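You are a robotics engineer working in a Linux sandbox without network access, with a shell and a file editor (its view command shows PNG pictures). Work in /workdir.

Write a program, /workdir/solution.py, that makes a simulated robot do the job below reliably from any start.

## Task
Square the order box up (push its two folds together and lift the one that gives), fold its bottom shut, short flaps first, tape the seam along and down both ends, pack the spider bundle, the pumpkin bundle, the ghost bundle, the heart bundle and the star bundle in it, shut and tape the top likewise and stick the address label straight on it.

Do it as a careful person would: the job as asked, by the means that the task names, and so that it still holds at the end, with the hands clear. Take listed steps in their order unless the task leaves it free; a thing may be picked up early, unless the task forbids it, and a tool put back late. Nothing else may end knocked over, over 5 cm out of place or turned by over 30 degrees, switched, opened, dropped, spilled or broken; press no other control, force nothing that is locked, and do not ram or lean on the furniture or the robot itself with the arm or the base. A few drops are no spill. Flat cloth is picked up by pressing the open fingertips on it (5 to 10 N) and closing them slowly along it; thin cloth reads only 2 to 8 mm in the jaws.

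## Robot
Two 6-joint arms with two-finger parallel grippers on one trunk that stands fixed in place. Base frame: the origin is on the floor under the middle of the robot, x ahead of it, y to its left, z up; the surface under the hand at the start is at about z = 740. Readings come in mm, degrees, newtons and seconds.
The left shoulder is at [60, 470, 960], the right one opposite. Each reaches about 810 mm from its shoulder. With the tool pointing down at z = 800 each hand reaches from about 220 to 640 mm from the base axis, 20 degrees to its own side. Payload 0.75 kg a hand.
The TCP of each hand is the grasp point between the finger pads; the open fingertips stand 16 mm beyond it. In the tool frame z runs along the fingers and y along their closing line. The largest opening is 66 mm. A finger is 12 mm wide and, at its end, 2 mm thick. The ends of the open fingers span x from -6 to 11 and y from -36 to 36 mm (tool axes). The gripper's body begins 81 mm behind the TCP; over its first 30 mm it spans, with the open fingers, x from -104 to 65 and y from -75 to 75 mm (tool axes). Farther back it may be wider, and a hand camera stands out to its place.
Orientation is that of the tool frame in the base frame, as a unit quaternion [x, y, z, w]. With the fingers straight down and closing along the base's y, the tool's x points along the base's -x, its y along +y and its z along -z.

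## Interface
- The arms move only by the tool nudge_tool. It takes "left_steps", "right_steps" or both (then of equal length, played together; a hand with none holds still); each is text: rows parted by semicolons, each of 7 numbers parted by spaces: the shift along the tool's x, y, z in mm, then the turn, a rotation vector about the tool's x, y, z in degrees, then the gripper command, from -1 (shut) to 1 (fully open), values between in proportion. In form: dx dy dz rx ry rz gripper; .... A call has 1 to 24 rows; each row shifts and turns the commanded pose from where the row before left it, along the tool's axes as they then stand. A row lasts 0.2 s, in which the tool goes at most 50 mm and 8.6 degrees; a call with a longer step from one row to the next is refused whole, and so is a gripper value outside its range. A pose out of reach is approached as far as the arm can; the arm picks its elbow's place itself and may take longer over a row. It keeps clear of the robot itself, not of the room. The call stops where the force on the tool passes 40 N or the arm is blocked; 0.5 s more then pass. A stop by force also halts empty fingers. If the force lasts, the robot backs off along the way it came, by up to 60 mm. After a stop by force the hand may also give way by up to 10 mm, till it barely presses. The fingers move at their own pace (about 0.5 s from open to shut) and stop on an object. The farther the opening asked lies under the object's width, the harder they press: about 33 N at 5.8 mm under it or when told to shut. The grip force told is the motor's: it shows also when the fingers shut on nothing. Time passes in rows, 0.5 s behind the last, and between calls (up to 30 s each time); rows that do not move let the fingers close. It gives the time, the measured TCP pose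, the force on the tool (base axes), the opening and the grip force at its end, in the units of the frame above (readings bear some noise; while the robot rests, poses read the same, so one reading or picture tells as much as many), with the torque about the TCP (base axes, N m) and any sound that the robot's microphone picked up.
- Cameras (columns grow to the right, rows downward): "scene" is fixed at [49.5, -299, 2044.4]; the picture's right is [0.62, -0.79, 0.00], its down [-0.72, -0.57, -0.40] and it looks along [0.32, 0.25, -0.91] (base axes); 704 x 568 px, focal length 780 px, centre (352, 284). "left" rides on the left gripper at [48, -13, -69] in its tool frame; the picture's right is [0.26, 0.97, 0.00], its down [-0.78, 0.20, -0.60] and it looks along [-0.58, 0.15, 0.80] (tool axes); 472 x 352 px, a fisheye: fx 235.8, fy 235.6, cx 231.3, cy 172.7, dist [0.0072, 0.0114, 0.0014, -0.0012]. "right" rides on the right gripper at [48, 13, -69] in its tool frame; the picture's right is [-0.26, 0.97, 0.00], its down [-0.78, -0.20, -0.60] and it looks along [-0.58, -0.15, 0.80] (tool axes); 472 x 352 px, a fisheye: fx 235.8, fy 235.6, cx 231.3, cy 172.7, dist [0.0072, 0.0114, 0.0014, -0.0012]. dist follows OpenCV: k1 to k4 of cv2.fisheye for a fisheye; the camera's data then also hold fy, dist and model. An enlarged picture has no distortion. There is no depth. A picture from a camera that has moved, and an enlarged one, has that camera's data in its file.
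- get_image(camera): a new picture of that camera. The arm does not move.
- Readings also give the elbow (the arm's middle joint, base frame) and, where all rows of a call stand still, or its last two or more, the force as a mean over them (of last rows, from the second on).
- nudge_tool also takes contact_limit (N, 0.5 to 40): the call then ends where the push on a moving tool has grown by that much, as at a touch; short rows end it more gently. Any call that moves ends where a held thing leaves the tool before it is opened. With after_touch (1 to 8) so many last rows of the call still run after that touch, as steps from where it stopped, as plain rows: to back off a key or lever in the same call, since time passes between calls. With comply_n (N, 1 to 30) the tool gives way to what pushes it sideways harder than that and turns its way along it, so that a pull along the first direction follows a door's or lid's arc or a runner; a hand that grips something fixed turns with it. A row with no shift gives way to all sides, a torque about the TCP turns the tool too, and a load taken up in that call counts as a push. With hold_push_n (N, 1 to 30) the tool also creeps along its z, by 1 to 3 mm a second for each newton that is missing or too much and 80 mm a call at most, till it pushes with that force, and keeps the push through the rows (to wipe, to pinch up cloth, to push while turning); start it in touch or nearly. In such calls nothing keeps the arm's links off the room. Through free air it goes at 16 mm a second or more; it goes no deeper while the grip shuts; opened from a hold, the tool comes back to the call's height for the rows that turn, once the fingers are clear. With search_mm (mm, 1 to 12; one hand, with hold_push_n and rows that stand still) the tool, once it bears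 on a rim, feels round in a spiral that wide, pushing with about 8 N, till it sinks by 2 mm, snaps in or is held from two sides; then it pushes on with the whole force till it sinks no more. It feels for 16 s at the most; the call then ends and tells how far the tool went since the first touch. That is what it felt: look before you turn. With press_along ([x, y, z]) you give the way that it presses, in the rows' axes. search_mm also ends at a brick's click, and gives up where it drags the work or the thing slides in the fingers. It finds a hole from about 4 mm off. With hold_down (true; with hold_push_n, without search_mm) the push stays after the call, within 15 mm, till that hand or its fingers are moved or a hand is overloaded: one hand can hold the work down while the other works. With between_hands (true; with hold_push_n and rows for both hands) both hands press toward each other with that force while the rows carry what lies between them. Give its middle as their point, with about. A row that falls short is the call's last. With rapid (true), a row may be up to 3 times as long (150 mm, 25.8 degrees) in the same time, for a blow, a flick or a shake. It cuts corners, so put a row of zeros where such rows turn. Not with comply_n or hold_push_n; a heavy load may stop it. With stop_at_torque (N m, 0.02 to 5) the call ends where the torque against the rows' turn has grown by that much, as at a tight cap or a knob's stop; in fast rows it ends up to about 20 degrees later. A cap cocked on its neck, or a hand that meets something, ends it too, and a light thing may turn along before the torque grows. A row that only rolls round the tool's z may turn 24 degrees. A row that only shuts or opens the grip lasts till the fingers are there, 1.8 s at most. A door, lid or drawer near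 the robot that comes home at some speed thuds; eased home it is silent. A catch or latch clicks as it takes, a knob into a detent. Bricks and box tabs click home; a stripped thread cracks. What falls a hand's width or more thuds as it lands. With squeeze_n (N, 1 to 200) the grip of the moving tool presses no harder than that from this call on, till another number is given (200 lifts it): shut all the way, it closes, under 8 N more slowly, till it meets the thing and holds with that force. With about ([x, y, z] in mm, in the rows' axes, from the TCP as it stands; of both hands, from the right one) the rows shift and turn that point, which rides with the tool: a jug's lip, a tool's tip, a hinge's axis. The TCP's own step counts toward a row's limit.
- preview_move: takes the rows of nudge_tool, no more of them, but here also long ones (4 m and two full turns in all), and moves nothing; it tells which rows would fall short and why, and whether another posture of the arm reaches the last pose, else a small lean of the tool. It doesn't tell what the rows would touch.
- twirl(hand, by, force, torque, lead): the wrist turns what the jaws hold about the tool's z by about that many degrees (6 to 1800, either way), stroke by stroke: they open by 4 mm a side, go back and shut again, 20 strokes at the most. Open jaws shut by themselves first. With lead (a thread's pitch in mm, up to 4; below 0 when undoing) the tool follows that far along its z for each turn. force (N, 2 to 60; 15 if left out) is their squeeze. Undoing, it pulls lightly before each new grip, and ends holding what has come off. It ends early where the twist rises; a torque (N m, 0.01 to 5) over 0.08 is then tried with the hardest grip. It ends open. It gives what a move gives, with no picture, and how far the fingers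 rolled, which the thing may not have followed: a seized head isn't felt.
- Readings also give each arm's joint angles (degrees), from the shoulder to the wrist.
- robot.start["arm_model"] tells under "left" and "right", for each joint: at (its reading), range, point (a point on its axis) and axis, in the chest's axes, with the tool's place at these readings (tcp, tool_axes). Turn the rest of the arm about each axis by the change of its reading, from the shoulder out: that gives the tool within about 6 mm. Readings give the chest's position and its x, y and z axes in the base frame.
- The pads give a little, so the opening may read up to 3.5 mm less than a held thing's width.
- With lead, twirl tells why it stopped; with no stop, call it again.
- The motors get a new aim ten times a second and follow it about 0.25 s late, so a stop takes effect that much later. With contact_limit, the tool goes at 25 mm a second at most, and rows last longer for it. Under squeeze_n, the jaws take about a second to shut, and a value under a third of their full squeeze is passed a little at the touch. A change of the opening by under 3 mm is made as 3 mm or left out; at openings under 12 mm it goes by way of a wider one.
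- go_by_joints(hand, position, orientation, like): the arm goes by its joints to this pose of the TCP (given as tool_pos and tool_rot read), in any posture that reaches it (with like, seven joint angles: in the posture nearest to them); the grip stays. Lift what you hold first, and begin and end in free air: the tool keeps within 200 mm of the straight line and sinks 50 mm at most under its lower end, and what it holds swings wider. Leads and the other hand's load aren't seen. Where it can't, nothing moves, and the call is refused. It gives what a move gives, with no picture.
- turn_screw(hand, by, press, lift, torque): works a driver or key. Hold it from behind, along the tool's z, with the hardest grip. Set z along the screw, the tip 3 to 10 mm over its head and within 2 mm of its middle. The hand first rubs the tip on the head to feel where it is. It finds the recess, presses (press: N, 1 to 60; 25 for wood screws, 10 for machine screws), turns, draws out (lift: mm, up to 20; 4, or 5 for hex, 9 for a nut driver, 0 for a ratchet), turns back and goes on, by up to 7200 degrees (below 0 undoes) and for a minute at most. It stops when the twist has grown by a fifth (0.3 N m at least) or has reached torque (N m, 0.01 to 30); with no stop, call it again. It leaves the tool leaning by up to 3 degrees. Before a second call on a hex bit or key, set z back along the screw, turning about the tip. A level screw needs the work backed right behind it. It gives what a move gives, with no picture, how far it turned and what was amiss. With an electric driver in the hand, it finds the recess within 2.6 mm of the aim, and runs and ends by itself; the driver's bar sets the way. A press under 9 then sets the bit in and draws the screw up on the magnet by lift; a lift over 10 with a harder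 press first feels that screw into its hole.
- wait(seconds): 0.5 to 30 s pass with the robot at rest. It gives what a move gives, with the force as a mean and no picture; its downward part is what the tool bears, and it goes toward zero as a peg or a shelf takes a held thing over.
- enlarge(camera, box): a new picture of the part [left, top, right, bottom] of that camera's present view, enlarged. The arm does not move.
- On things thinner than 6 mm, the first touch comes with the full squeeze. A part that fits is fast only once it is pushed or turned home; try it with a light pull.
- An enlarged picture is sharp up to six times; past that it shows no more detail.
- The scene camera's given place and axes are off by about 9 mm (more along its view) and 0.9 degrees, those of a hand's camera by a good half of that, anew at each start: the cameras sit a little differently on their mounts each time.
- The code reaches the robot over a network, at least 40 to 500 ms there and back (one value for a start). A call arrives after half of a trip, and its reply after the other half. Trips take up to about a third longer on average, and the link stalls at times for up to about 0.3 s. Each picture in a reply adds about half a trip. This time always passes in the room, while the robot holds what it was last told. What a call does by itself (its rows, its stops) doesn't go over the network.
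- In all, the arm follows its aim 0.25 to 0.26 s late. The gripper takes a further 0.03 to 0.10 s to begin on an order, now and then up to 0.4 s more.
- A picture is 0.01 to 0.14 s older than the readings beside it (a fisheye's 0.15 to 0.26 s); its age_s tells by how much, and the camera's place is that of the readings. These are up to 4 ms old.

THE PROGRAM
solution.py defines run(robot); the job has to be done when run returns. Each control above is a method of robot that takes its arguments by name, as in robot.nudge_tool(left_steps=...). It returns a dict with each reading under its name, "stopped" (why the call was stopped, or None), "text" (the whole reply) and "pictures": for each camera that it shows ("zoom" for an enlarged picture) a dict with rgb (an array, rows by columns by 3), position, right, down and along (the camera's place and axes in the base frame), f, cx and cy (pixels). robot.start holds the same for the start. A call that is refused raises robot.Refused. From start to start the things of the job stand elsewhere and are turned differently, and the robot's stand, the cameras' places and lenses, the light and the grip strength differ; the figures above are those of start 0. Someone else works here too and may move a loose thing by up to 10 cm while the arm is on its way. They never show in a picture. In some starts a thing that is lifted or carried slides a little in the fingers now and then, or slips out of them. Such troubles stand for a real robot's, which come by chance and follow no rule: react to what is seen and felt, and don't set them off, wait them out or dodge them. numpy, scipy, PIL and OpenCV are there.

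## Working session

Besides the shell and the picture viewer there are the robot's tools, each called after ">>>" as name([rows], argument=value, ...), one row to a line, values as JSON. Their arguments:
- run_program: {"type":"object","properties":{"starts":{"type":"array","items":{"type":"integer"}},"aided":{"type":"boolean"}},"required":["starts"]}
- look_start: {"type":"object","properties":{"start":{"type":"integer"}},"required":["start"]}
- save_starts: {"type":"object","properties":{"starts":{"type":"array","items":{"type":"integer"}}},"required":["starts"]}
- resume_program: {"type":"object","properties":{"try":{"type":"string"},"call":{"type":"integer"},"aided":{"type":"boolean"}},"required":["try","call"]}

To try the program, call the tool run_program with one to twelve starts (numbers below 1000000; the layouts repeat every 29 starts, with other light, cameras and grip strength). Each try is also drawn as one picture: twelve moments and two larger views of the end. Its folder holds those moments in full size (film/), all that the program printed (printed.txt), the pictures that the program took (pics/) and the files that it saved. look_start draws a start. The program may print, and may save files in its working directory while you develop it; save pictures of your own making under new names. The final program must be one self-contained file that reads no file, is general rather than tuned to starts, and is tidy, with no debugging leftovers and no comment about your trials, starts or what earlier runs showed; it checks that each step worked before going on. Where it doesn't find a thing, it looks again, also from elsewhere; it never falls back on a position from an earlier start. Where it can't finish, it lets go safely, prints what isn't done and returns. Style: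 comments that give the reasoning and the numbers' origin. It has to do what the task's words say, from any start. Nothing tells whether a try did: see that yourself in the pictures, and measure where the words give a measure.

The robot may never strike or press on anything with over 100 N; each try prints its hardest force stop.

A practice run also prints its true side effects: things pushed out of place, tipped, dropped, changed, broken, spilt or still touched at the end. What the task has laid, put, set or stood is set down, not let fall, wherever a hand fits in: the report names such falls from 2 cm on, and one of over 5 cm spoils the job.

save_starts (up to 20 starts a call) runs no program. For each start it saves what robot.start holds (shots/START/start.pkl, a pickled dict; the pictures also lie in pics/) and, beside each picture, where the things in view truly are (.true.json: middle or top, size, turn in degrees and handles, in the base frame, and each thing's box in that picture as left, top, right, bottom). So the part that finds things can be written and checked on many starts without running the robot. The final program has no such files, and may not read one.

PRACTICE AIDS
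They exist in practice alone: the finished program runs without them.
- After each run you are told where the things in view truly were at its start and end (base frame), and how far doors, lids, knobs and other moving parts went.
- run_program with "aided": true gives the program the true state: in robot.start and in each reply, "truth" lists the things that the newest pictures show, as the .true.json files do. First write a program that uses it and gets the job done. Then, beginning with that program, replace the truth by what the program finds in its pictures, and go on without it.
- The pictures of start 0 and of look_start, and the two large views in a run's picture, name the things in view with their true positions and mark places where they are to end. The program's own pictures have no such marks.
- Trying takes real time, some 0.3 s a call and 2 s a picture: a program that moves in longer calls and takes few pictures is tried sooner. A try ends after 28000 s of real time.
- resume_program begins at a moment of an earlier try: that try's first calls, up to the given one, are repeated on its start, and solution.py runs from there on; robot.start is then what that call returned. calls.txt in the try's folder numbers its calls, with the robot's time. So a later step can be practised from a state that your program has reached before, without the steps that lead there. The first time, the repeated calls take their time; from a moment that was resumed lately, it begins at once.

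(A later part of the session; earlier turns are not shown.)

```bash
cd /workdir; sed -n 276,596p src/8_job.py
```

```text
        peek()
        if norm(self.place - self.stand) > 25:
            top = Site.of(self.stand, top.c[2])
            self.go(mm=8, deg=3, touching=True, **astride_short_flaps(top, 4, 54))
            self.place = self.stand
        self.go(deg=4, touching=True, **both([astride_short_flaps(top, angle, 50) for angle in (10, 20, 30, 42)]))
        peek()
        self.grip(left=OPEN, right=OPEN)
        self.go(**astride_short_flaps(top, 25, 115))
        self.box.shear, self.box.flaps = 89, np.array([0, 17, 0, -17.0])
        self.see(*CAMERAS, moved=(20, 8), shear=3, flaps=(3, 8, 3, 8))

    def pinch_short_flaps(self, *hands):
        self.grip(**dict.fromkeys(hands, 0))
        if not all(1 < self.arm[hand].width < 7 for hand in hands):
            raise Trouble('the fingers have missed a short flap')

    def fold_short_flaps(self):
        """Card springs back by some 50 degrees, so the flaps are pushed on into the box, to 130, and left there a
        while to creep. Both go at once: one alone would slide the box."""
        def tips(angles, off=0):
            return {hand: on_short_flap(self.top, hand, angle, off) for hand, angle in zip(HANDS, np.broadcast_to(angles, 2))}

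        begin = np.minimum(self.box.flaps[[3, 1]], 17)
        # The tips come down well outside the flaps, whose lean is known to 10 degrees only.
        self.approach(lambda: {hand: pose.moved(45 * Z) for hand, pose in tips(begin, 32).items()})
        self.go(**tips(begin, 30))
        self.settle(*HANDS, mm=4)
        self.go(mm=6, touching=True, **both([tips(angles) for angles in (*np.linspace(begin, (40, 40), 5), *range(50, 101, 10))]))
        peek()
        # The flaps may meet the bundles before the end, which does no harm.
        with contextlib.suppress(Stopped):
            self.go(mm=6, touching=True, **both([tips(angle) for angle in (110, 120, 130)]))
        peek()
        self.call('wait', seconds=20)
        self.go(mm=8, touching=True, **both([tips(angle, 1) for angle in range(120, 59, -10)]))
        self.go(**{hand: pose.moved(40 * Z) for hand, pose in tips(50, 25).items()})
        self.box.flaps = np.array([0, 80, 0, 80.0])
        self.see(*CAMERAS, moved=(20, 8), flaps=(3, 6, 3, 6))

    def fold_long_flaps(self):
        """The long flaps jam on short ones that stand up at all. So the right hand holds these down until the far
        flap lies over them, and then fetches the near one. One hand always presses the box on the table."""
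        self.approach(lambda: {'left': over_long_flap(self.top, 'left', 0, 50), 'right': between_short_flaps(self.top, 85, 33)})
        top, begin = self.top, dict(zip(HANDS, np.clip(self.box.flaps[[2, 0]], 0, 30)))

        def over(hand, angle, up=0, force=0):
            return over_long_flap(top, hand, angle, up, force, self.long_flap_slant(top, hand)[0])

        def start(hand, most):
            self.go(**{hand: over(hand, begin[hand], 10)})
            self.go(mm=5, touching=True, **{hand: [over(hand, angle, force=10) for angle in np.linspace(begin[hand] + 3, most, 5)]})
            peek()
            # A flap that gives easily lets the finger sink below its aim; one that jams holds it up.
            if self.arm[hand].pose.p[2] - self.arm[hand].aim.p[2] > 8:
                raise Trouble('a long flap jams')

        self.go(right=between_short_flaps(top, 60, 33))
        self.settle('right')
        self.go(mm=10, touching=True, right=between_short_flaps(top, 1, 33))
        self.grip(right=60)
        self.go(mm=5, touching=True, right=between_short_flaps(top, -15, 60))
        peek()
        start('left', 42)
        self.grip(right=33)
        self.go(mm=15, right=between_short_flaps(top, 100, 33).moved(-13 * top.e))
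        self.box.flaps = np.array([0, 88, 42, 88], float)
        self.to(right=over('right', begin['right'], 35))
        start('right', 45)
        # Bent that far, a flap stays at about 18 degrees, and a fingertip on its face can take it on from there.
        for hand, flap in (('right', 0), ('left', 2)):
            self.go(mm=9, touching=True, **{hand: [over(hand, 30), over(hand, 18, 28)]})
            self.box.flaps[flap] = 18
            self.to(**{hand: on_long_flap(top, hand, 15, 30).moved(25 * Z)})
            self.go(mm=12, **{hand: on_long_flap(top, hand, 15, 10)})
            self.go(mm=6, touching=True, **{hand: [on_long_flap(top, hand, angle, force=np.interp(angle, (15, 45, 81, 92), (0, 7, 7, 11)))
                                                   for angle in range(15, 93, 11)]})
            self.box.flaps[flap] = 90
            peek()
        if self.lag(*HANDS) > 16:
            raise Trouble('the long flaps do not shut')
        self.call('wait', seconds=15)
        self.go(mm=8, touching=True, **both([{hand: on_long_flap(top, hand, angle, off) for hand in HANDS}
                                             for angle, off in ((88, 0), (75, 0), (60, 0), (45, 3), (45, 45))]))
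        self.box.flaps = np.array([45, 88, 45, 88.0])
        self.see(*CAMERAS, moved=(20, 8), flaps=(10, 2, 10, 2))
        if self.box.flaps[[0, 2]].min() < 25:
            raise Trouble('a long flap has sprung back')

    # ------------------------------------------------------------ taping

    def tape_seam(self):
        """Where the tape has not taken, another strip goes over it. It takes within some 14 mm of the seam only, and
        the gun swings toward the robot when it is pressed, so the roller is aimed a little beyond."""
        shapes, self.taken = with_flaps((45, 88, 45, 88), (90, 90, 90, 90)), set()
        for self.aside in (7, 13, 2, 10, 5):
            self.again(lambda: self.slide_box(self.choose_taping()), shapes)
            self.again(self.take_gun, shapes)
            try:
                self.hold_flaps()
                self.tape_right_end()
                self.tape_along()
                self.tape_left_end()
            except Trouble as trouble:
                say(f'{trouble}; taping again', [f.name for f in traceback.extract_tb(trouble.__traceback__)][1:4])
                self.back_off()
            self.again(self.put_gun_back, shapes)
            bare = self.again(self.bare_spots, shapes)
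            # One spot alone may be lost in a glint.
            if not (bare[1:] & bare[:-1]).any() and len(self.taken) == 4:
                return
            say('no tape; trying again', self.taken)
            self.find_box(shapes)
        if bare.sum() > 5:
            raise Trouble('the tape does not take all along')
        print('A short stretch of the tape may not have taken.')

    def take_gun(self):
        """The hand's own camera has the last word on where the handle is."""
        arm = self.arm['right']
        if arm.load is not None and arm.width > 15:
            return
        # A gun that has slipped out goes back to where it was first taken.
        arm.carry(None, arm.way_back)
        for _ in range(4):
            self.to(right=over_gun(self.gun, self.gun_twist(self.gun)))
            view = self.view('right')
            seen = refine([view], HANDLE.plus(HUB), red_like, self.gun)
            log('gun', seen, true_thing('red tape gun'))
            if seen is not None:
                break
            self.seek_gun([view])
        else:
            raise Trouble('the tape gun does not look as it should')
        shot(view, at_place(HANDLE.plus(HUB), seen))
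        self.gun, twist = seen, self.gun_twist(seen)
        self.to(right=at_handle(seen, 110, twist))
        self.go(right=at_handle(seen, 55, twist))
        self.settle('right')
        self.go(mm=12, right=at_handle(seen, 0, twist))
        self.settle('right', mm=2)
        self.grip(right=0)
        # The handle is 22 mm thick.
        if not 17 < arm.width < 26:
            raise Trouble('the fingers have missed the handle')
        arm.carry(gun_balls(HANGING), arm.way_back or [laying_gun(seen, hang, twist) for hang in np.linspace(HANG, 0, 7)])
        self.go(mm=8, rest=3, touching=True, right=at_handle(seen, 110, twist))
        self.go(mm=20, right=at_handle(seen, 250, twist))
        self.twist = 0
        self.hold_gun(HANGING)

    def hold_gun(self, grasp):
        arm, self.grasp = self.arm['right'], grasp
        arm.carry(gun_balls(grasp), arm.way_back, grasp.p + grasp.R @ ROLLER)

    def put_gun_back(self):
        self.take_gun()
        self.lay_down('right', self.arm['right'].way_back, 130, 54)
        peek()
        log('gun', self.gun, true_thing('red tape gun'))

    def see_gun(self, mm, deg):
        """Measure how the gun sits in the fingers. The left camera looks along the seam, the scene camera across it."""
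        tool, grasp = self.arm['right'].pose, self.grasp
        views = [self.view('left', masked=()), self.view('scene', self.arm['right'].point, bare=True)]

        def changed(x):
            R = turn(x[3:]) @ grasp.R
            return Pose(grasp.p + x[:3] + (grasp.R - R) @ ROLLER / 4, R)

        def solids_at(x):
            return TAPE.placed(*changed(x)[:2]).placed(tool.p, tool.R)

        fit = fit_outline(views, solids_at, lambda x: [view.eye for view in views], tape_like, np.zeros(6),
                          np.diag([mm, mm / 2, mm, deg, deg, deg]) ** 2)
        shot_all(views, solids_at(fit.x))
        log('gunfit', fit.good, fit.points, '%.2f' % fit.share, fit.x)
        if fit.share > 0.3:
            self.hold_gun(changed(fit.x))
        log('roller', self.roller(), true_roller(self))

    def twist_gun(self, deg):
        """Reckon with another twist. Some 3 N across the roller are enough to twist the handle between the narrow
        pads by 8 to 11 degrees, about the fingers' length; that also sets the roller askew."""
        R = spin(2, deg - self.twist) @ self.grasp.R
        self.hold_gun(Pose(self.grasp.p + (self.grasp.R - R) @ (32 * X), R))
        self.twist = deg

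    def roller(self):
        """Where the roller's axis is by the readings: (u, e, z) from the middle of the shut flaps' surface."""
        top = self.top
        return (self.arm['right'].point - top.at(0, 0, 1.5 * CARD)) @ np.column_stack([top.u, top.e, Z])

    def lead_roller(self, u, heights, lean, force=0):
        """Move it through these heights, with the corrections made so far. Gives what it misses the last one by."""
        top = self.top.moved((self.aside + self.drift[1]) * self.top.e + self.drift[0] * self.top.u + (self.drift[2] + self.sunk) * Z)
        self.go(mm=6, deg=3, touching=True, right=[with_roller(top, self.grasp, u, z, lean, force) for z in heights])
        return self.roller() - [u, self.aside, heights[-1] + self.sunk]

    def roll(self, u, z, lean=8, force=0):
        """Bring the roller's axis there. The tape's pull and the joints' friction put it off by up to 15 mm, which
        the readings show, so the aim is corrected. Pressing down, the aim follows the roller's height instead."""
        self.sunk *= force > 0
        for _ in range(4):
            miss = self.lead_roller(u, [z], lean, force)
            self.sunk = np.clip(self.sunk + 0.7 * miss[2] * (force > 0), -12, 12)
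            self.drift = np.clip(self.drift - 0.7 * miss * [1, 1, force == 0], -24, 24)
            if norm(miss * [1, 1.7, 1]) < 5:
                break
        log('roll', (u, z, lean, force), self.roller(), self.drift, '%.0f' % self.sunk, true_roller(self))

    def press_end(self, side, lean, *heights):
        """Roll over an end wall from height to height, 3 mm deeper each time (1.3 N), until the tape is heard to
        come off the roll on each stretch. It takes from about 3 N on, and at twice that the gun slips in the fingers."""
        for stretch in zip(heights, heights[1:]):
            for _ in range(10):
                self.heard = ''
                miss = self.lead_roller(side * ON_WALL, stretch, lean)
                self.drift = self.drift - [3 * side, 0.7 * miss[1], 0.7 * miss[2]]
                log('press', side, stretch, self.roller(), self.drift, 'F%.0f' % (self.arm['right'].force @ self.top.u), true_roller(self), self.heard)
                if 'rip' in self.heard:
                    self.taken.add(stretch)
                    break
            else:
                return

    def hold_flaps(self):
        """The left hand shuts both long flaps, and keeps the box from sliding under the gun."""
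        self.approach(lambda: {'left': across_seam(self.top, 110)}, flaps=(5, 1, 5, 1))
        top = self.top
        self.go(mm=8, touching=True, left=[across_seam(top, 60), across_seam(top, 0, 5), across_seam(top, 0, 17)])
        self.box.flaps = np.full(4, 90.0)
        self.see('left', 'scene', moved=(10, 4), flaps=1)

    def tape_right_end(self):
        """Up the right end wall, over the edge in the air (pressed, the roller jams there), and the first 60 mm of the seam.
        The tape bridges up to 60 mm between two places where it has taken."""
        self.drift = ZERO
        self.to(right=with_roller(self.top, self.grasp, 110, 70))
        for z, mm, deg in ((35, 8, 4), (28, 4, 2)):
            self.go(right=with_roller(self.top, self.grasp, 100, z))
            self.see_gun(mm, deg)
        self.go(right=[with_roller(self.top, self.grasp, *point) for point in ((150, 30), (145, -45, -6))])
        self.roll(ON_WALL + 10, -54, -6)
        free = self.drift
        self.twist_gun(-11)
        self.press_end(1, 0, -56, -31, -7)
        self.twist_gun(-3)
        self.drift = np.r_[free[0], self.drift[1:]]
        self.roll(ON_WALL + 2, 28)
        self.roll(95, 28)
        self.see_gun(3, 3)
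        self.twist_gun(0)
        for u in (95, 56):
            self.roll(u, ROLLER_RADIUS, force=7)

    def tape_along(self):
        """That much tape holds the flaps shut, so the left hand can make way."""
        top = self.top
        self.go(mm=10, touching=True, left=[across_seam(top, 0), across_seam(top, 45)])
        self.go(left=beside_seam(top, 40))
        self.go(mm=8, touching=True, left=[beside_seam(top, 0), beside_seam(top, 0, 17)])
        self.look('scene', moved=(6, 2), flaps=1)
        for u, lean in ((16, 8), (-24, 12), (-62, 18), (-95, 26)):
            self.roll(u, ROLLER_RADIUS, lean, 7)

    def tape_left_end(self):
        """Down the left end wall with the gun laid back, which keeps its blade off. Raised again, it cuts the tape."""
        top = self.top
        self.roll(-104, 30, 42)
        self.roll(-ON_WALL - 14, 22, 62)
        self.see_gun(4, 2)
        self.roll(-ON_WALL - 14, -18, 64)
        free = self.drift
        self.lead_roller(-ON_WALL - 4, [-18], 64)
        self.twist_gun(8.5)
        self.press_end(-1, 61, -16, -35, -60)
        for lean in (42, 28):
            self.lead_roller(-ON_WALL - 7, [-57], lean)
        self.drift = free
        self.roll(-ON_WALL - 30, -50, 30)
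        self.roll(-ON_WALL - 100, -10, 20)
        self.roll(-ON_WALL - 70, 70)
        self.go(mm=10, left=[beside_seam(top, 0), beside_seam(top, 60)])

    def bare_spots(self):
        """For a row of spots up the left end, along the seam and down the right end: whether they lack tape."""
        self.to(**{hand: facing_end(self.top, hand) for hand in HANDS})
        views = self.box_views(*CAMERAS)
        if not fit_box(self.rig, self.box, views, moved=(10, 4), flaps=3).good:
            raise Trouble('the box does not look as it should')
        left, right = (self.tape_at([view], [(-SIDE[hand] * END_WALL, z) for z in range(-3, -53, -7)]) for hand, view in zip(HANDS, views))
        return np.r_[left[::-1], self.tape_at(views, SEAM), right] < 0.15

    # ------------------------------------------------------------ moving the box

    def take_corners(self, z, slope, force):
        self.approach(lambda: at_corners(Site.of(self.place, z + 60), slope, out=50), flaps=2)
        site = Site.of(self.place, z)
        self.go(**at_corners(site, slope, out=20))
        self.settle(*HANDS, mm=3)
        self.go(mm=4, touching=True, rest=2, **both([at_corners(site, slope), at_corners(site, slope, force=force)]))

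    def leave_corners(self, site, slope, rolled, up):
        self.go(mm=5, touching=True, **at_corners(site, slope, rolled, out=5))
        self.go(mm=12, **both([at_corners(site.moved(rise * Z), slope, rolled, out=35) for rise in (5, up)]))

    def slide_box(self, new):
        """Shift the box between both hands, when its flaps are folded and give no hold."""
        if apart(new, self.place) < 10:
            return
        z = self.top.c[2] - 35
        self.take_corners(z, 50, 6)
        self.go(mm=6, deg=2, touching=True, **both([at_corners(Site.of(place, z), force=6) for place in np.linspace(self.place, new, 4)]))
        self.place = new
        self.leave_corners(Site.of(new, z), 50, 0, 90)
        self.see(*CAMERAS, moved=(15, 6), flaps=4)
        if norm(self.place - new) > 25:
            raise Trouble('the box has not come along')

    def turn_over(self):
```

```bash
cd /workdir; cat src/4_things.py src/6_look.py
```

```text
# ---------------------------------------------------------------- the things on the table

def block(low, high):
    low, high = np.array(low, float), np.array(high, float)
    return (low + high) / 2, np.eye(3), (high - low) / 2


def standing(x, y, size, turns=(0,)):
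    """Cuboids on the table, about (x, y) in a thing's own axes. Several turned ones make a drum."""
    return [(np.array([x, y, TABLE + size[2] / 2]), spin(2, deg), np.array(size) / 2) for deg in turns]


# Sizes as measured in the pictures, each in the thing's own level axes.
FLAT_BOX = Solids.of(standing(HALF_WIDE, 0, (370, 240, 12)))
BOARD = Solids.of(standing(0, 0, (190, 280, 13)))
BUNDLE_ZONE = Solids.of(standing(0, 0, (160, 256, 44)))
# The gun lies on its side, x from the handle to the roller. It is placed by the middle of its handle.
HANDLE = Solids.of([block((-60, -11, TABLE + 14), (60, 11, TABLE + 44))])
HUB = Solids.of(standing(129, 25.5, (72, 30, 57), (0, 45, 90, 135)))
GUN = HANDLE.plus(Solids.of(standing(129, 25.5, (100, 42, 58), (0, 45, 90, 135)) + standing(205, -20, (85, 55, 58))
                            + standing(65, 15, (50, 50, 58))))
GUN_MIDDLE = 29.0       # the height of the handle's middle and of the tape's
# From the handle's middle: the roller, the orange parts (roll, roller and the tape between them), and balls round all.
ROLLER, ROLLER_RADIUS = np.array([235.0, -33.5, 0.0]), 12.0
TAPE = Solids.of([([129.5, 26.5, 0], spin(2, deg), (53, 10.5, 24)) for deg in np.arange(0, 180, 22.5)]
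                 + [(ROLLER, spin(2, deg), (11.5, 5, 24)) for deg in (0, 45, 90, 135)] + [([202.7, 2.7, 0], spin(2, -61.7), (47, 0.5, 24))])
GUN_BALLS = np.array([[-45, 0, 0, 20], [0, 0, 0, 20], [45, 0, 0, 24], [129, 25.5, 0, 61], [190, -10, 0, 45], [225, -25, 0, 38]], float)
# The label lies on its feeder, x along it from the end that overhangs.
LABEL_HEIGHT = TABLE + 75
LABEL = Solids.of([block((-50, -31, LABEL_HEIGHT - 0.4), (50, 31, LABEL_HEIGHT + 0.4))])
HELD_LABEL = Solids.of([block((-14, -31, -0.4), (86, 31, 0.4))])       # from the fingertips that pinch it
FEEDER = Solids.of(standing(33, 0, (118, 120, 75)))

BOARD_TOP, BUNDLE_HEIGHT = TABLE + 13, 31.0


class Bundle(NamedTuple):
    name: str
    closing: float      # the way in which it is narrow enough for the fingers: 0 along its paper band, 90 across
    length: float       # at right angles to that
    flat: float         # how far off its middle, across the band, its sides are parallel or notched
    slot: tuple         # its place in the box: column along the long walls, and far (1) or near (-1) row
    half: tuple         # the right half of its top's outline, as x, y, x, y ...
    only_right: tuple = ()

    @property
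    def outline(self):
        half = np.reshape(self.half, (-1, 2))
        return np.vstack([np.reshape(self.half[:-4] + self.only_right + self.half[-4:], (-1, 2)), half[::-1] * [-1, 1]])


BUNDLES = (
    Bundle('spider', 90, 80, 0, (0, 1), (12, -27, 18, -19, 41, -19, 41, -2, 30, 2, 20, 1, 19, 3, 26, 9, 38, 7, 38, 10, 30, 15,
                                         18, 9, 13, 14, 18, 20, 28, 22, 26, 26, 16, 25, 9, 15)),
    Bundle('pumpkin', 0, 62, -8, (1, 1), (14, -30, 15, -25, 28, -18, 28, -2, 23, 9, 16, 16, 5, 18, 2, 30), (21, 20, 21, 26, 16, 23, 7, 23)),
    Bundle('ghost', 0, 65, -8, (-1, 1), (0, -25, 10, -32, 19, -25, 27, -30, 28, -3, 25, -1, 20, 19, 13, 28, 4, 32)),
    Bundle('heart', 90, 61, 0, (1, -1), (0, -27, 4, -20, 23, -20, 23, -3, 29, 4, 30, 14, 24, 23, 16, 26, 9, 25, 0, 17)),
    Bundle('star', 0, 54, -7, (-1, -1), (0, -20, 18, -27, 17, -19, 21, -18, 21, -2, 29, 7, 10, 12, 0, 27)))

PLATE = block((-300, -900, 0), (172, 900, 838))         # the robot's own
FAR_SIDE = block((650, -200, 0), (1500, 1200, 1010))    # where the instruction cards stand
# On long ways the arms also keep above all that lies on the table, which is under 80 mm high.
ROOM = Solids.of([PLATE, FAR_SIDE, block((172, -1200, 0), (1500, 1200, TABLE + 80))])
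# Where the hands' cameras first look for the board, the box, and the gun and the label.
LEFT_PART, MIDDLE_PART, RIGHT_PART = np.array([[440, 190, 770], [450, -100, 750], [470, -420, 780]], float)


def find_flat_box(views):
    plan = Plan(views, [450, -150, TABLE + 8], (640, 900), 3)
    return plan.best_match(card_like(plan.rgb), FLAT_BOX.footprints(), range(-177, 1, 3))


def find_board(views, box):
    """Other boards look much the same, but only this one is crowded with bright things narrower than 60 mm."""
    plan = Plan(views[:1], [450, 170, BOARD_TOP + BUNDLE_HEIGHT], (420, 700), 3)
    ground = cv2.morphologyEx(np.nan_to_num(plan.rgb[..., 0], nan=255), cv2.MORPH_OPEN, np.ones((20, 20)))
    bright = ramp(np.nan_to_num(plan.rgb[..., 0]) / (ground + 8), 1.3, 1.8)
    crowded = cv2.minMaxLoc(cv2.GaussianBlur(bright, (0, 0), 25, borderType=cv2.BORDER_CONSTANT))[3]
    plan = Plan(views, [*plan.point(*crowded)[:2], BOARD_TOP], (480, 480), 3)
    image = np.where(box.distance(plan.points) < 12, 0, board_like(plan.rgb))
    return plan.best_match(image, BOARD.footprints(), range(-180, 0, 3), within=55)


def find_gun(views):
    plan = Plan(views, [430, -450, TABLE + 48], (560, 640), 3)
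    return plan.best_match(red_like(plan.rgb), HANDLE.plus(HUB).footprints(), range(-90, 90, 3))


def find_label(views):
    plan = Plan(views, [600, -330, LABEL_HEIGHT], (400, 560), 2)
    return plan.best_match(paper_like(plan.rgb), LABEL.footprints(), range(-90, 90, 3))


def brightest(plan, channel, low=0.45, high=0.9):
    """Where a colour channel is the brightest within 20 mm, which holds in sun and shadow alike."""
    value = np.nan_to_num(plan.rgb[..., channel])
    near = np.ones((int(40 / plan.mm),) * 2, np.uint8)
    return ramp(value / (cv2.dilate(cv2.GaussianBlur(value, (0, 0), 2 / plan.mm), near) + 5), low, high)


def bundle_like(plan):
    """On the dark board, the tops are the brightest. The table is as bright as they are; there it is their warm
    colour that tells, and their black sides."""
    if plan.origin[2] > TABLE + BUNDLE_HEIGHT + 8:
        return brightest(plan, 0)
    return brightest(plan, 0, 0.3, 0.7) * (0.3 + 0.7 * ramp(log_ratio(plan.rgb, 0, 2), 0.02, 0.14))


def refine_label(view, near, z):
    """Its place from a rough one; None if it is not there. In blue it stands out from card and tape, too.
    It scores over 0.7, and the empty feeder under 0.35."""
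    plan = Plan([view], [*near[:2], z], (190, 190), 0.7)
    place, score = plan.best_match(brightest(plan, 2), LABEL.footprints(), near[2] + np.arange(-15, 15.1, 0.75), rim=4, depth=3)
    log('label', place, '%.2f' % score)
    return place if score > 0.45 else None


def find_bundles(views, bundles, middle, z, box=None):
    """Rough places of these bundles, if their tops, bright in red, are at height z, and the least of their scores.
    They are much alike, so the surest match goes first, and its spot is then closed to the others. So is the box."""
    plan = Plan(views, [*middle[:2], z], (520, 680), 1.3)
    image, found, matches, least = brightest(plan, 0), {}, {}, 1
    if box is not None:
        behind = np.isfinite(box.depth(views[0].eye.p, plan.points[::4, ::4] - views[0].eye.p))
        image[cv2.resize(np.uint8(behind), image.shape[::-1]) > 0] = 0.5
    while len(found) < len(bundles):
        for bundle in set(bundles) - set(found) - set(matches):
            matches[bundle] = plan.best_match(image, [bundle.outline], range(0, 360, 5), rim=4, depth=4)
        best = max(matches, key=lambda bundle: matches[bundle][1])
        found[best], least = matches[best][0], min(least, matches[best][1])
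        log('find', best.name, matches[best])
        image[norm(plan.points[..., :2] - found[best][:2]) < 30] = 0.5
        matches = {bundle: match for bundle, match in matches.items() if norm(match[0][:2] - found[best][:2]) > 45}
    return found, least


def refine_bundle(views, bundle, near, z):
    """Its place from a rough one; None if it is not there. The white ghost on the bright table scores as little as 0.24."""
    plan = Plan(views, [*near[:2], z], (190, 190), 0.7)
    place, score = plan.best_match(bundle_like(plan), [bundle.outline], near[2] + np.arange(-20, 21, 2), rim=4, depth=4, within=40)
    log('refine', bundle.name, place, '%.2f' % score)
    return place if score > 0.19 else None


def find_table_edge(views):
    """The x at which the table begins: the gap before it is darker all along."""
    plan = Plan(views, [240, 0, TABLE], (240, 1000), 3)
    shade = np.log(plan.rgb.mean(-1) + 8)
    steps = np.nan_to_num(np.clip(shade[:, 3:] - shade[:, :-3], -0.3, 0.3)).sum(0)
    return plan.point(np.flatnonzero(steps > 0.6 * steps.max())[-1] + 0.5, 0)[0]


# ---------------------------------------------------------------- keeping track of the things

CAMERAS = (*HANDS, 'scene')


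class Looking(Motion):
    """Knows where the things are, and takes the hands round them. Places are (x, y, yaw)."""

    def __init__(self, robot):
        super().__init__(robot, Rig())
        self.box = Box()
        self.table_edge = self.board = self.gun = self.label = None
        self.unpacked = list(BUNDLES)
        self.bundles = {}           # where they were seen: the place, and the height of the top

    @property
    def place(self):
        return self.rig.x[Rig.PART['box']]

    @place.setter
    def place(self, place):
        self.rig.x[Rig.PART['box']] = place

    @property
    def flat(self):
        return Site.of(self.place, TABLE)

    @property
    def top(self):
        return Site.of(self.place, self.box.middle(self.place)[2] + SHORT_HINGE)

    def things(self):
        return ROOM.plus(self.box.panels(self.place))

    def neighbours(self):
        near, board = Solids.of([PLATE, FAR_SIDE]), BOARD.plus(BUNDLE_ZONE) if self.unpacked else BOARD
        for solids, place in ((board, self.board), (GUN, self.gun), (FEEDER.plus(LABEL), self.label)):
            near = near.plus(at_place(solids, place))
        return near

    def to(self, **poses):
        """Travel there, one hand after the other. If one still stands at the other's goal, it goes first."""
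        def in_the_way(hand):
            return self.clearances(hand, self.arm[hand].posture(poses[hand]), Solids.of([PLATE]))[-1] < 10

        for hand in sorted(poses, key=in_the_way):
            self.travel(hand, poses[hand], self.things())

    def park(self, *hands):
        """Out to the sides, where the arms hide least from the scene camera."""
        for hand in hands:
            gap = OPEN if self.arm[hand].load is None else 0
            self.to(**{hand: Pose(np.array([270, 660 * SIDE[hand], 1000]), frame(-Z, y=Y), gap)})

    def look_from(self, hand, target, distance, **wishes):
        self.to(**{hand: self.vantage(hand, target, distance, self.things(), **wishes)})
        return self.view(hand)

    def glance(self, hand, target, distance, **wishes):
        """The same, with the hand out of the other one's way afterward."""
        view = self.look_from(hand, target, distance, **wishes)
        self.park(hand)
        return view

    def box_views(self, *cameras):
        return [self.view(camera, self.box.middle(self.place)) for camera in cameras]

    def look(self, *cameras, **doubts):
        """Fit the box in pictures from these cameras; tells whether it was found."""
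        return fit_box(self.rig, self.box, self.box_views(*cameras), **doubts).good

    def see(self, *cameras, **doubts):
        if not self.look(*cameras, **doubts):
            raise Trouble('the box does not look as it should')

    def approach(self, poses, *cameras, **doubts):
        """Bring hands near the box and look at it from there, also with these other cameras.
        If it has been moved meanwhile, go after it."""
        for _ in range(3):
            planned, goals = self.place, poses()
            self.to(**goals)
            self.see(*goals, *cameras, 'scene', moved=(6, 2), **doubts)
            if norm(self.place - planned) < 20:
                return
        raise Trouble('the box does not stay where it is')

    def find_box(self, shapes):
        """Look anew from all sides, and take whichever of these shapes of the box fits best."""
        self.park(*HANDS)
        views = [self.view('scene')]
        for hand in (hand for hand in HANDS if self.arm[hand].load is None):
            views.append(self.glance(hand, self.box.middle(self.place), 380))
        for moved in ((60, 15), (220, 45)):
            found = []
            for shape in shapes:
                rig, box = copy.deepcopy((self.rig, self.box))
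                vars(box).update(shape)
                for view in views:
                    view.eye = rig.eye(view)
                fit = fit_box(rig, box, views, moved=moved, shear=8, flaps=8)
                if fit.good:
                    found.append((fit.share - fit.surprise / 500, rig.x, rig.covariance, box))
            if found:
                _, self.rig.x, self.rig.covariance, self.box = max(found, key=lambda item: item[0])
                say('found', self.place, vars(self.box))
                return
        raise Trouble('the box is not to be found')

    def seek(self, name, find, least, hand, target, views=None):
        """What find makes of the views, once its score is at least that. Till then, add views from round the target."""
        if views is None:
            self.park(*HANDS)
            views = [self.view('scene')]
        shifts = [ZERO, 120 * Y, -120 * Y, 90 * X]
        while True:
            found, score = find(views)
            log('seek', name, found, '%.2f' % score)
            if score >= least:
                return found
            if not shifts:
                raise Trouble(f'the {name} is not to be found')
            with contextlib.suppress(OutOfReach):
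                views = [*views, self.glance(hand, target + shifts.pop(0), 400, steep=65)]

    def seek_gun(self, views=None):
        self.gun = self.seek('tape gun', find_gun, 0.4, 'right', RIGHT_PART, views)

    def seek_label(self, views=None):
        self.label = self.seek('label', find_label, 0.5, 'right', RIGHT_PART, views)

    def survey(self):
        """Find the things. The flat box, seen from very different postures, measures the arms' errors on the way."""
        self.place = *MIDDLE_PART[:2], -90
        self.place = self.seek('flat box', find_flat_box, 0.45, 'right', MIDDLE_PART)
        overview, sides = self.view('scene'), {}
        self.look('scene', shear=0.1, flaps=0.3, tilt=0.2)
        for hand, part in zip(HANDS, (LEFT_PART, RIGHT_PART)):
            views = [self.look_from(hand, self.box.middle(self.place), distance, wish=wish) for wish, distance in (
                ((50, 60, 90), 420), ((-40, 40, -80), 330), ((0, 90, 0), 380), ((-60, 80, 40), 330))]
            sides[hand] = self.look_from(hand, part, 400, steep=65)
            self.rig.see_fingers([*views, sides[hand]])
            for view in views:
                view.eye = self.rig.eye(view)
                fit_box(self.rig, self.box, [view], shear=0.1, flaps=0.3, tilt=0.2)
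            if hand == 'left':
                self.park(hand)
        for view in (overview, *sides.values()):
            view.eye = self.rig.eye(view)
        self.table_edge = find_table_edge([overview])
        self.board = self.seek('picking board', lambda views: find_board(views, self.box.panels(self.place)), 0.25,
                               'left', LEFT_PART, [overview, sides['left']])
        self.seek_gun([overview, sides['right']])
        self.seek_label([overview, sides['right']])

    def tape_at(self, views, spots):
        """For spots (u, z) on the tape's line round the box: by how much they are more orange than the card 45 mm to
        the side, in the view that shows it best. Tape gives 0.4 or more; a spot that no view shows gives NaN."""
        points = np.array([[self.top.at(u, e, z) for u, z in spots] for e in (-12, 12, -45, 45)])
        hues = [log_ratio(view.sample(view.pixels(points)), 0, 2) for view in views]
        lead = np.fmax.reduce([np.fmax(*hue[:2]) - np.fmax(*hue[2:]) for hue in hues])
        log('tape', (10 * lead).round())
        return lead
```

```bash
cd /workdir; for d in runs/079_start*; do echo $d $(grep -h " wall " $d/log.txt | grep -v fit | tr '\n' ' ') $(tail -1 $d/calls.txt | cut -c1-60); done; cat dev/mock.py | head -120; cat dev/mock_more.py
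```

```text
runs/079_start30 0 wall 01:54:06 835 wall 02:44:29 cpu 73 835 1536.3 s wait
runs/079_start31 0 wall 01:53:18 909 wall 02:50:07 cpu 85 909 1618.8 s wait
runs/079_start32 0 wall 01:54:05 1069 wall 03:05:33 cpu 91 1069 2140.0 s wait
runs/079_start34 0 wall 01:53:20 1115 wall 03:11:48 cpu 104 1115 2368.8 s wait
runs/079_start36 0 wall 01:52:35 946 wall 02:54:13 cpu 106 946 1775.8 s wait
runs/079_start37 0 wall 01:54:04 1201 wall 03:10:11 cpu 124 1201 2128.3 s nudge_tool
runs/079_start38 0 wall 01:52:35 991 wall 02:55:03 cpu 97 991 1781.2 s wait
runs/079_start40 0 wall 01:52:35 777 wall 02:50:07 cpu 70 777 1643.5 s wait
runs/079_start41 0 wall 01:53:19 968 wall 02:58:50 cpu 90 968 1933.1 s wait
runs/079_start43 0 wall 01:52:35 575 wall 02:29:11 cpu 55 575 1034.3 s nudge_tool
runs/079_start48 0 wall 01:54:05 1016 wall 02:55:54 cpu 80 1016 1774.3 s nudge_tool
runs/079_start55 0 wall 01:53:18 488 wall 02:22:38 cpu 40 488 864.2 s nudge_tool
"""kinematic dry run of the whole job on a layout: reach, leans, clearances"""
exec(open('/workdir/dev/lay.py').read())
import traceback
V=len(sys.argv)>1 and sys.argv[1]=='v'
def say(*a):
    if V: print(*a)
def log(*a):
    if V or a[0]=='  margin': print(STEP,where(),*a)
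def peek(*a): pass
shot_=shot
true_thing=true_roller=true_in_box=true_box=shot_bundle=shot_all=lambda *a: ''
notes={}
def where():
    return (['']+[f.name for f in traceback.extract_stack() if f.filename.endswith('8_job.py') and f.name not in ('to','again','attempt','<lambda>','roll','park','lay_down')])[-1]
def lean_log(hand,deg,pose):
    if deg>2: k=(STEP,where(),hand[0],'lean'); notes[k]=max(notes.get(k,0),deg)
def play(self,paths,touching):
    near=self.neighbours(); w=where()
    for rows in zip(*paths.values()):
        for hand,row in zip(paths,rows): a=self.arm[hand]; a.row=row; a.q=row.joints.copy(); a.width=max(row.aim.gap,{'take_gun':22,'hold_flaps':22}.get(w,45 if w in('take_bundle','stow') else 22 if a.load is not None else 3))
        self.rows+=1
        for hand in paths:
            a=self.arm[hand]; m,r=a.balls(); o,ro=self.arm['left' if hand=='right' else 'right'].balls()
            d=(norm(m[:,None]-o)-ro-r[:,None]).min()
            if d<0: k=(STEP,w,'arms'); notes[k]=min(notes.get(k,0),round(d))
            if d<-10 and V and w=="carry_open_box": D=norm(m[:,None]-o)-ro-r[:,None]; i,j=np.unravel_index(D.argmin(),D.shape); print("ARMS",hand,round(d),i,j,m[i],o[j],a.pose.p,self.arm["left" if hand=="right" else "right"].pose.p)
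            if w in ('take_gun','put_gun_back','take_bundle','take_label'): n=Solids.of([PLATE,FAR_SIDE])
            else: n=near
            if a.load is not None and hand=='right' and len(a.load)>1: n=Solids.of([PLATE,FAR_SIDE]).plus(at_place(BOARD.plus(BUNDLE_ZONE),self.board)).plus(at_place(FEEDER.plus(LABEL),self.label)) if w not in ('take_gun','put_gun_back') else n
            d=(n.distance(m[:-5])-r[:-5]).min()
            if d<-3: k=(STEP,w,hand[0],'near'); notes[k]=min(notes.get(k,0),round(d))
Motion.play=play
Motion.call=lambda self,name,**k: {}
Motion.view=lambda self,c,*a,**k: c
Motion.feel_down=lambda self,**p: self.go(**{h:q.moved(-2*Z) for h,q in p.items()})
Job.look=lambda self,*a,**k: True
Job.see_gun=lambda *a: True
refine=lambda views,solids,like,place: place
refine_label=lambda view,near,z: None if view=='scene' and z==LABEL_HEIGHT else near
refine_bundle=lambda view,bundle,near,z: near
exec(open('/workdir/dev/mock_more.py').read())
for st in map(int,sys.argv[1+V:]):
    shot=shot_; job=layout(st%29); shot=lambda *a: None; notes.clear(); job.rows=0; t=time.time()
    G=json.load(open('/workdir/dev/guns.json'))
    if str(st%29) in G: job.gun=np.array(G[str(st%29)],float)
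    job.true_bundles=job.bundles; job.bundles={}
    job.rig.x[:36]=np.random.default_rng(st).normal(size=36)*(2*Rig.ARM_SPREAD)*0.8
    STEP=0; job.park(*HANDS); out=''
    for STEP,(name,step) in list(enumerate(job.steps()))[1:]:
        try: step()
        except Trouble as e: out='FAILED %d %s %s %s'%(STEP,name,e,[f.name for f in traceback.extract_tb(e.__traceback__) if f.filename.endswith('8_job.py')][-2:]); break
    print(st,out,'rows',job.rows,'%.0fs'%(time.time()-t),' '.join('%s=%d'%('/'.join(map(str,k)),v) for k,v in notes.items()),flush=True)
def _loc(self):
    self.park(*HANDS)
    for b in self.unpacked: self.bundles[b]=self.true_bundles[b.name],BOARD_TOP+BUNDLE_HEIGHT
Job.locate_bundles=_loc
class _F: good=True
fit_box=lambda *a,**k: _F
Job.tape_at=lambda self,views,spots: np.full(len(spots),0.0 if STEP==5 else 1.0)
_open=Job.open_folds
def _of(self,*a):
    try: _open(self,*a)
    except Trouble as e:
        if 'did not give' not in str(e): raise
        self.box.shear=25; self.go(right=self.arm['right'].aim.moved(80*Z))
Job.open_folds=_of
Job.again=lambda self,step,*a,**k: step()
Job.find_box=lambda *a: None
def _bo(self): raise
Job.back_off=_bo
Job.see_label=lambda self: 0.0
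Job.twist_felt=lambda self: self.twist
```

```bash
cd /workdir; cat src/3_motion.py; sed -n 1,30p src/1_base.py
```

```text
# ---------------------------------------------------------------- moving

# The joints are soft. From comparing commands with readings: each stays behind its command by a dead band
# (degrees), sags under the arm's weight (degrees), and gives way to a load by its stiffness (N m / rad).
DEAD_BAND = np.array([0.13, 0.92, 0.5, 0.2, 0.2, 0.35])
SAG = np.array([0.0, 0.85, 0.3, 0.0, 0.1, 0.0])
STIFFNESS = np.array([150.0, 265.0, 170.0, 70.0, 40.0, 12.0])
# Corners of a finger (tool axes, from the tip of its pad), to tell where it shows in its own camera.
FINGER_HULL = np.array([[x, y, z] for z, xs, back in ((1, (-7, 7), 4), (-46, (-9, 24), 22), (-64, (-10, 31), 42), (-101, (-12, 42), 50))
                        for x in xs for y in (-1, back)], float)
# A hand camera's place, and the middle of what it sees past the fingers (tool axes, from the fingertips).
CAMERA = {hand: (np.array([48, -13 * side, -85]), unit([-0.4, 0.1 * side, 0.9])) for hand, side in SIDE.items()}


class Row(NamedTuple):
    """One step of an arm: the pose meant, its joint readings, the lead over friction, and the pose commanded."""
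    aim: Pose
    joints: np.ndarray
    lead: np.ndarray
    command: Pose


class Arm:
    def __init__(self, hand, rig, reply):
        self.hand, self.rig = hand, rig
        self.carry(None)
        self.read(reply)
        self.restart(self.width)

    def carry(self, load, way_back=None, contact=ZERO):
        """Balls round what the hand holds, the poses that would lay it down again, and the point that it pushes with.
        Balls and point are in the tool's axes, from the fingertips."""
        self.load, self.way_back, self.contact = load, way_back, contact

    def read(self, reply):
        R = Rotation.from_quat(reply[self.hand + '_tool_rot']).as_matrix()
        q = np.delete(np.array(reply[self.hand + '_joint angles'], float), 2)
        # The pose is told more finely than the joints.
        fine = inverse(self.hand, Pose(reply[self.hand + '_tool_pos'] + TIP * R[:, 2], R))
        self.q = fine if fine is not None and np.abs(fine - q).max() < 0.3 else q
        self.width = reply[self.hand + '_width']
        self.force = np.array(reply[self.hand + '_wrist_force'], float)

    def restart(self, gap, sag=SAG):
        """Take the command, which is never told, to be what holds the arm where it is."""
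        self.sag = SAG.copy()
        self.row = Row(self.pose.but(gap=gap), self.q, np.zeros(6), forward(self.hand, self.q - sag))

    @property
    def pose(self):
        return self.rig.tool(self.hand, self.q)

    @property
    def point(self):
        """Where the point is that it pushes with."""
        return self.pose.p + self.pose.R @ self.contact

    @property
    def aim(self):
        """The last pose asked for, by the newest estimate of the rig."""
        return self.rig.tool(self.hand, self.row.joints).but(gap=self.row.aim.gap, push=self.row.aim.push)

    def balls(self, q=None, gap=None, bare=False):
        return balls(self.hand, (self.q if q is None else q) + self.rig.x[Rig.PART[self.hand][:6]],
                     self.row.aim.gap if gap is None else gap, None if bare else self.load)

    def reaches(self, *poses, degrees=5):
        joints = [self.rig.joints(self.hand, pose) for pose in poses]
        return all(spare(q) > degrees for q in joints) and (np.abs(np.diff(joints, axis=0)) < 120).all()

    def posture(self, pose):
        """The joint readings for a pose. Where the arm falls a little short, the hand leans about its contact."""
        for deg in range(16):
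            leaned = [pose.R @ turn(deg * heading(way)) for way in range(0, 360 if deg else 1, 20)]
            postures = [self.rig.joints(self.hand, Pose(pose.p + (pose.R - R) @ self.contact, R)) for R in leaned]
            q = max(postures, key=ease_of)
            if spare(q) > 2:
                lean_log(self.hand, deg, pose)
                return q
        raise OutOfReach(f'the {self.hand} hand cannot get to {pose.p.round()}')

    def gets_to(self, pose):
        try:
            return self.posture(pose) is not None
        except OutOfReach:
            return False

    def row_to(self, aim, last, q=None):
        """Command beyond the aim by the dead band, against the sag, and by what the push will bend the arm."""
        q = self.posture(aim) if q is None else q
        if np.abs(q - last.joints).max() > 90:
            raise OutOfReach(f'the {self.hand} hand cannot turn on to {aim.p.round()}')
        lead = np.clip(last.lead + 8 * (q - last.joints), -DEAD_BAND, DEAD_BAND)
        _, _, p, R = links(self.hand, q + 0.01 * np.eye(7, 6))
        point = p + R @ self.contact
        torque = (point[:6] - point[6]) @ aim.push / 1000 / math.radians(0.01)
        return Row(aim, q, lead, forward(self.hand, q + lead - self.sag + np.degrees(torque / STIFFNESS)))

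    def learn(self):
        """After a move through free air, what is left between aim and reading is sag. Over 10 N, something is in the way."""
        lag = self.pose.p - self.aim.p
        if self.force @ lag < 10 * norm(lag):
            self.sag = self.sag + 0.8 * (self.q - self.row.joints)
        if np.abs(self.sag - SAG).max() > 3.5:
            self.restart(self.row.aim.gap)


class Stopped(Trouble):
    """The robot ended a call early, by force or because something left the fingers."""


class Motion:
    """Both arms, moved in true coordinates."""

    def __init__(self, robot, rig):
        self.robot, self.rig = robot, rig
        self.arm = {hand: Arm(hand, rig, robot.start) for hand in HANDS}
        self.overview = View('scene', robot.start['pictures']['scene'])
        self.random = np.random.default_rng(0)
        self.heard = ''

    def call(self, name, **arguments):
        try:
            reply = getattr(self.robot, name)(**arguments)
        except self.robot.Refused as refusal:
            for arm in self.arm.values():
                arm.restart(arm.row.aim.gap)
            raise Trouble(f'a call was refused: {refusal}') from refusal
        self.heard += reply.get('heard') or ''
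        if 'left_tool_pos' in reply:
            for arm in self.arm.values():
                arm.read(reply)
        return reply

    def go(self, mm=25, deg=6, rest=0, touching=False, **paths):
        """Move one hand or both in straight lines through a pose or a list of poses, by so many mm and degrees a row."""
        paths = {hand: [path] if isinstance(path, Pose) else path for hand, path in paths.items()}
        rows = {hand: [self.arm[hand].row._replace(aim=self.arm[hand].aim)] for hand in paths}
        for goals in zip(*paths.values()):
            starts = [rows[hand][-1].aim for hand in paths]
            # A push grows by 5 N a row at the most.
            n = max(max(a.steps_to(b, mm, deg), math.ceil(norm(b.push - a.push) / 5)) for a, b in zip(starts, goals))
            for hand, a, b in zip(paths, starts, goals):
                for k in range(1, n + 1):
                    rows[hand].append(self.arm[hand].row_to(a.toward(b, k / n), rows[hand][-1]))
        self.play({hand: path[1:] + path[-1:] * rest for hand, path in rows.items()}, touching)

    def play(self, paths, touching):
        """Send rows, split where a step would pass the robot's limits of 50 mm and 8.6 degrees."""
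        steps, last = [], {hand: self.arm[hand].row for hand in paths}
        for rows in zip(*paths.values()):
            n = max(last[hand].command.steps_to(row.command, 45, 8.4) for hand, row in zip(paths, rows))
            steps += [{hand: row._replace(command=last[hand].command.toward(row.command, k / n))
                       for hand, row in zip(paths, rows)} for k in range(1, n + 1)]
            last = steps[-1]
        for first in range(0, len(steps), 24):
            text = {hand: [] for hand in paths}
            for step in steps[first:first + 24]:
                for hand, row in step.items():
                    a, b = self.arm[hand].row.command, row.command
                    shift = a.R.T @ (b.p - a.p - TIP * (b.R[:, 2] - a.R[:, 2]))
                    grip = np.clip(2 * row.aim.gap / OPEN - 1, -1, 1)
                    text[hand].append(' '.join(f'{v:.3f}' for v in (*shift, *turn_of(a.R.T @ b.R), grip)))
                    self.arm[hand].row = row
            reply = self.call('nudge_tool', **{hand + '_steps': '; '.join(rows) for hand, rows in text.items()})
            if reply['stopped']:
                for hand in paths:
                    self.arm[hand].restart(self.arm[hand].row.aim.gap, sag=0)
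                raise Stopped(reply['stopped'])
        if not touching:
            for hand in paths:
                self.arm[hand].learn()

    def settle(self, *hands, mm=1.5):
        """Take up what the last move through free air has left over. A joint that went too far backs off and comes
        again from the same side: turning it round would bring in its friction twice, and that is not known so well."""
        for _ in range(3):
            paths = {}
            for arm in (self.arm[hand] for hand in hands):
                if norm(arm.pose.p - arm.aim.p) > mm:
                    row, need = arm.row._replace(aim=arm.aim), arm.row.joints - arm.q
                    over = (row.lead * need < 0) & (np.abs(row.lead) > 0.7 * DEAD_BAND)
                    row = row._replace(lead=np.where(over, row.lead, np.clip(row.lead + 8 * need, -DEAD_BAND, DEAD_BAND)))
                    back = arm.row_to(row.aim, row, row.joints - 0.3 * over * np.sign(row.lead))
                    paths[arm.hand] = [back, back, *[arm.row_to(row.aim, back, row.joints)] * 2]
            if paths:
                self.play(paths, False)

    def feel_down(self, **poses):
        """From these poses, lower the hands by small steps until each bears on something. Friction alone shows as 3 N."""
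        for _ in range(9):
            self.go(mm=4, touching=True, **poses)
            poses = {hand: pose.moved(-2.5 * Z) for hand, pose in poses.items() if self.arm[hand].force[2] < 8}
            if not poses:
                return
        raise Trouble('the fingers meet nothing')

    def lag(self, *hands):
        """How far these hands are from their aims, at the most."""
        return max(norm(self.arm[hand].pose.p - self.arm[hand].aim.p) for hand in hands)

    def grip(self, **gaps):
        """Open or shut, and give the fingers their half second and the 0.4 s by which they may start late."""
        self.go(rest=3, touching=True, **{hand: self.arm[hand].aim.but(gap=gap) for hand, gap in gaps.items()})

    def clearances(self, hand, q, things, gap=None):
        """For each posture, the gaps from the arm to each of the things and, last, to the other arm."""
        middles, radii = self.arm[hand].balls(q, gap)
        others, other_radii = self.arm['right' if hand == 'left' else 'left'].balls()
        between = (norm(middles[..., None, :] - others) - other_radii).min(-1, keepdims=True) - 15
        return (np.concatenate([things.distances(middles), between], axis=-1) - radii[:, None])[..., :-3, :].min(-2)

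    def route(self, hand, goal, things, gap):
        """Joint postures from here to the goal that keep clear of the things: straight, else by one or two random stops."""
        start = self.arm[hand].row.joints
        ends = self.clearances(hand, np.array([start, goal]), things, gap)

        def line(a, b):
            return np.linspace(a, b, int(np.abs((b - a) / [2, 2, 2.5, 4, 4, 5]).max()) + 2)[1:]

        def clear(path, margin):
            """The margin is kept to each thing, but near the ends no more than these have to it."""
            away = [np.abs((path - end) * [1, 1, 1, 0.4, 0.5, 0.2]).max(1, keepdims=True) for end in (start, goal)]
            need = np.minimum(margin, np.minimum(ends[0] - 3 + away[0], ends[1] - 3 + away[1]))
            return (self.clearances(hand, path, things, gap) > need).all()

        def by(*stops):
            points = [start, *stops, goal]
            return np.vstack([line(a, b) for a, b in zip(points, points[1:])])

        def stop(near, scale):
            raised = near + scale * (self.random.normal(size=6) * [15, 10, 12, 20, 15, 20] + [0, -12, -8, 0, 0, 0])
            return np.clip(raised, RANGE[:, 0] + 5, RANGE[:, 1] - 5)

        if clear(by(), 25):
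            return by()
        for scale, margin in ((0.4, 25), (0.7, 25), (1, 25), (1.5, 25), (0.5, 12), (1, 12), (2, 12), (0.7, 3), (1.5, 3)):
            tries = [by(stop(start + (goal - start) * self.random.random(), scale)) for _ in range(25)]
            tries += [by(stop(start, scale), stop(goal, scale)) for _ in range(25)]
            for path in sorted(tries, key=len):
                if clear(path, margin):
                    if margin < 25: log('  margin', margin)
                    return path
        raise OutOfReach(f'the {hand} hand finds no free way')

    def travel(self, hand, pose, things, pace=2):
        """Go to a pose by the joints, round the things. The path has a posture every 2 degrees; pace of them make a row."""
        arm = self.arm[hand]
        gap = arm.row.aim.gap if pose.gap is None else pose.gap
        rows = [arm.row]
        for q in self.route(hand, arm.posture(pose), things, max(gap, arm.row.aim.gap))[::-pace][::-1]:
            rows.append(arm.row_to(self.rig.tool(hand, q).but(gap=gap), rows[-1], q))
        self.play({hand: rows[1:] + rows[-1:]}, False)

    def vantage(self, hand, target, distance, things, wish=None, steep=40):
        """A free pose whose camera looks down on the target, at least so steeply.

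        Of many drawn by lot it takes the one nearest to the wished wrist angles, else to the present posture.
        """
        camera, sight = CAMERA[hand]
        found = []
        for R in Rotation.random(3000, random_state=1).as_matrix():
            if (R @ sight)[2] < -sin(steep) and R[2, 2] < -0.3:
                pose = Pose(target - R @ (camera + distance * sight), R, OPEN)
                q = self.rig.joints(hand, pose)
                if spare(q) > 8:
                    cost = norm((q - self.arm[hand].q) * [2, 2, 2, 1, 1, 0.6]) if wish is None else norm(q[3:] - wish)
                    found.append((cost, q, pose))
        for _, q, pose in sorted(found, key=lambda item: item[0]):
            if self.clearances(hand, q, things, OPEN).min() > 30:
                return pose
        raise OutOfReach(f'the {hand} hand finds no place to look at {target.round()} from')

    def view(self, camera, around=None, masked=HANDS, bare=False):
        """A picture, with the robot's parts masked out and, unless bare, what it carries.
        Around a point, the scene camera's is enlarged to 520 mm."""
        if camera == 'scene' and around is not None:
            whole = self.overview
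            middle = whole.pixels(around, self.rig.eye(whole))
            half = 260 * whole.focal[0] / norm(around - whole.told.p) * np.array([1, 0.81])
            middle = np.clip(middle, half, whole.free.shape[::-1] - half)
            reply = self.call('enlarge', camera=camera, box=[round(v) for v in (*(middle - half), *(middle + half))])
        else:
            reply = self.call('get_image', camera=camera)
        view = View(camera, next(iter(reply['pictures'].values())))
        if camera != 'scene':
            arm = self.arm[camera]
            view.joints, read = arm.q, forward(camera, arm.q)
            view.play = 0.06 * norm(arm.aim.push)       # under a push the links flex beyond what the motors tell
            for side in (-1, 1):
                corners = (FINGER_HULL + [0, arm.width / 2, 0]) * [1, side, 1]
                edges = corners[:, None, None] + (corners[None, :, None] - corners[:, None, None]) * np.linspace(0, 1, 6)[:, None]
                view.hide(read.p + edges.reshape(-1, 3) @ read.R.T, 13)
            if arm.load is not None:
                view.hide_balls(read.p + arm.load[:, :3] @ read.R.T, arm.load[:, 3] + 8)
            view.free[view.rays(np.stack(np.indices(view.free.shape)[::-1], axis=-1)) @ view.told.R[:, 2] < cos(58)] = 0
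        view.eye = self.rig.eye(view)
        for hand in set(masked) - {camera}:
            middles, radii = self.arm[hand].balls(bare=bare)
            view.hide_balls(middles, radii + 14)
        return view


import contextlib
import copy
import functools
import itertools
import math
from typing import NamedTuple

import cv2
import numpy as np
from scipy.spatial.transform import Rotation

X, Y, Z = np.eye(3)
ZERO = np.zeros(3)
HANDS = ('left', 'right')
TABLE = 740.0


class Trouble(Exception):
    """A step did not go as planned."""


class OutOfReach(Trouble):
    """No posture of the arm gives a pose; nothing has moved."""


# ---------------------------------------------------------------- geometry

def norm(v):
    return np.linalg.norm(v, axis=-1)
```

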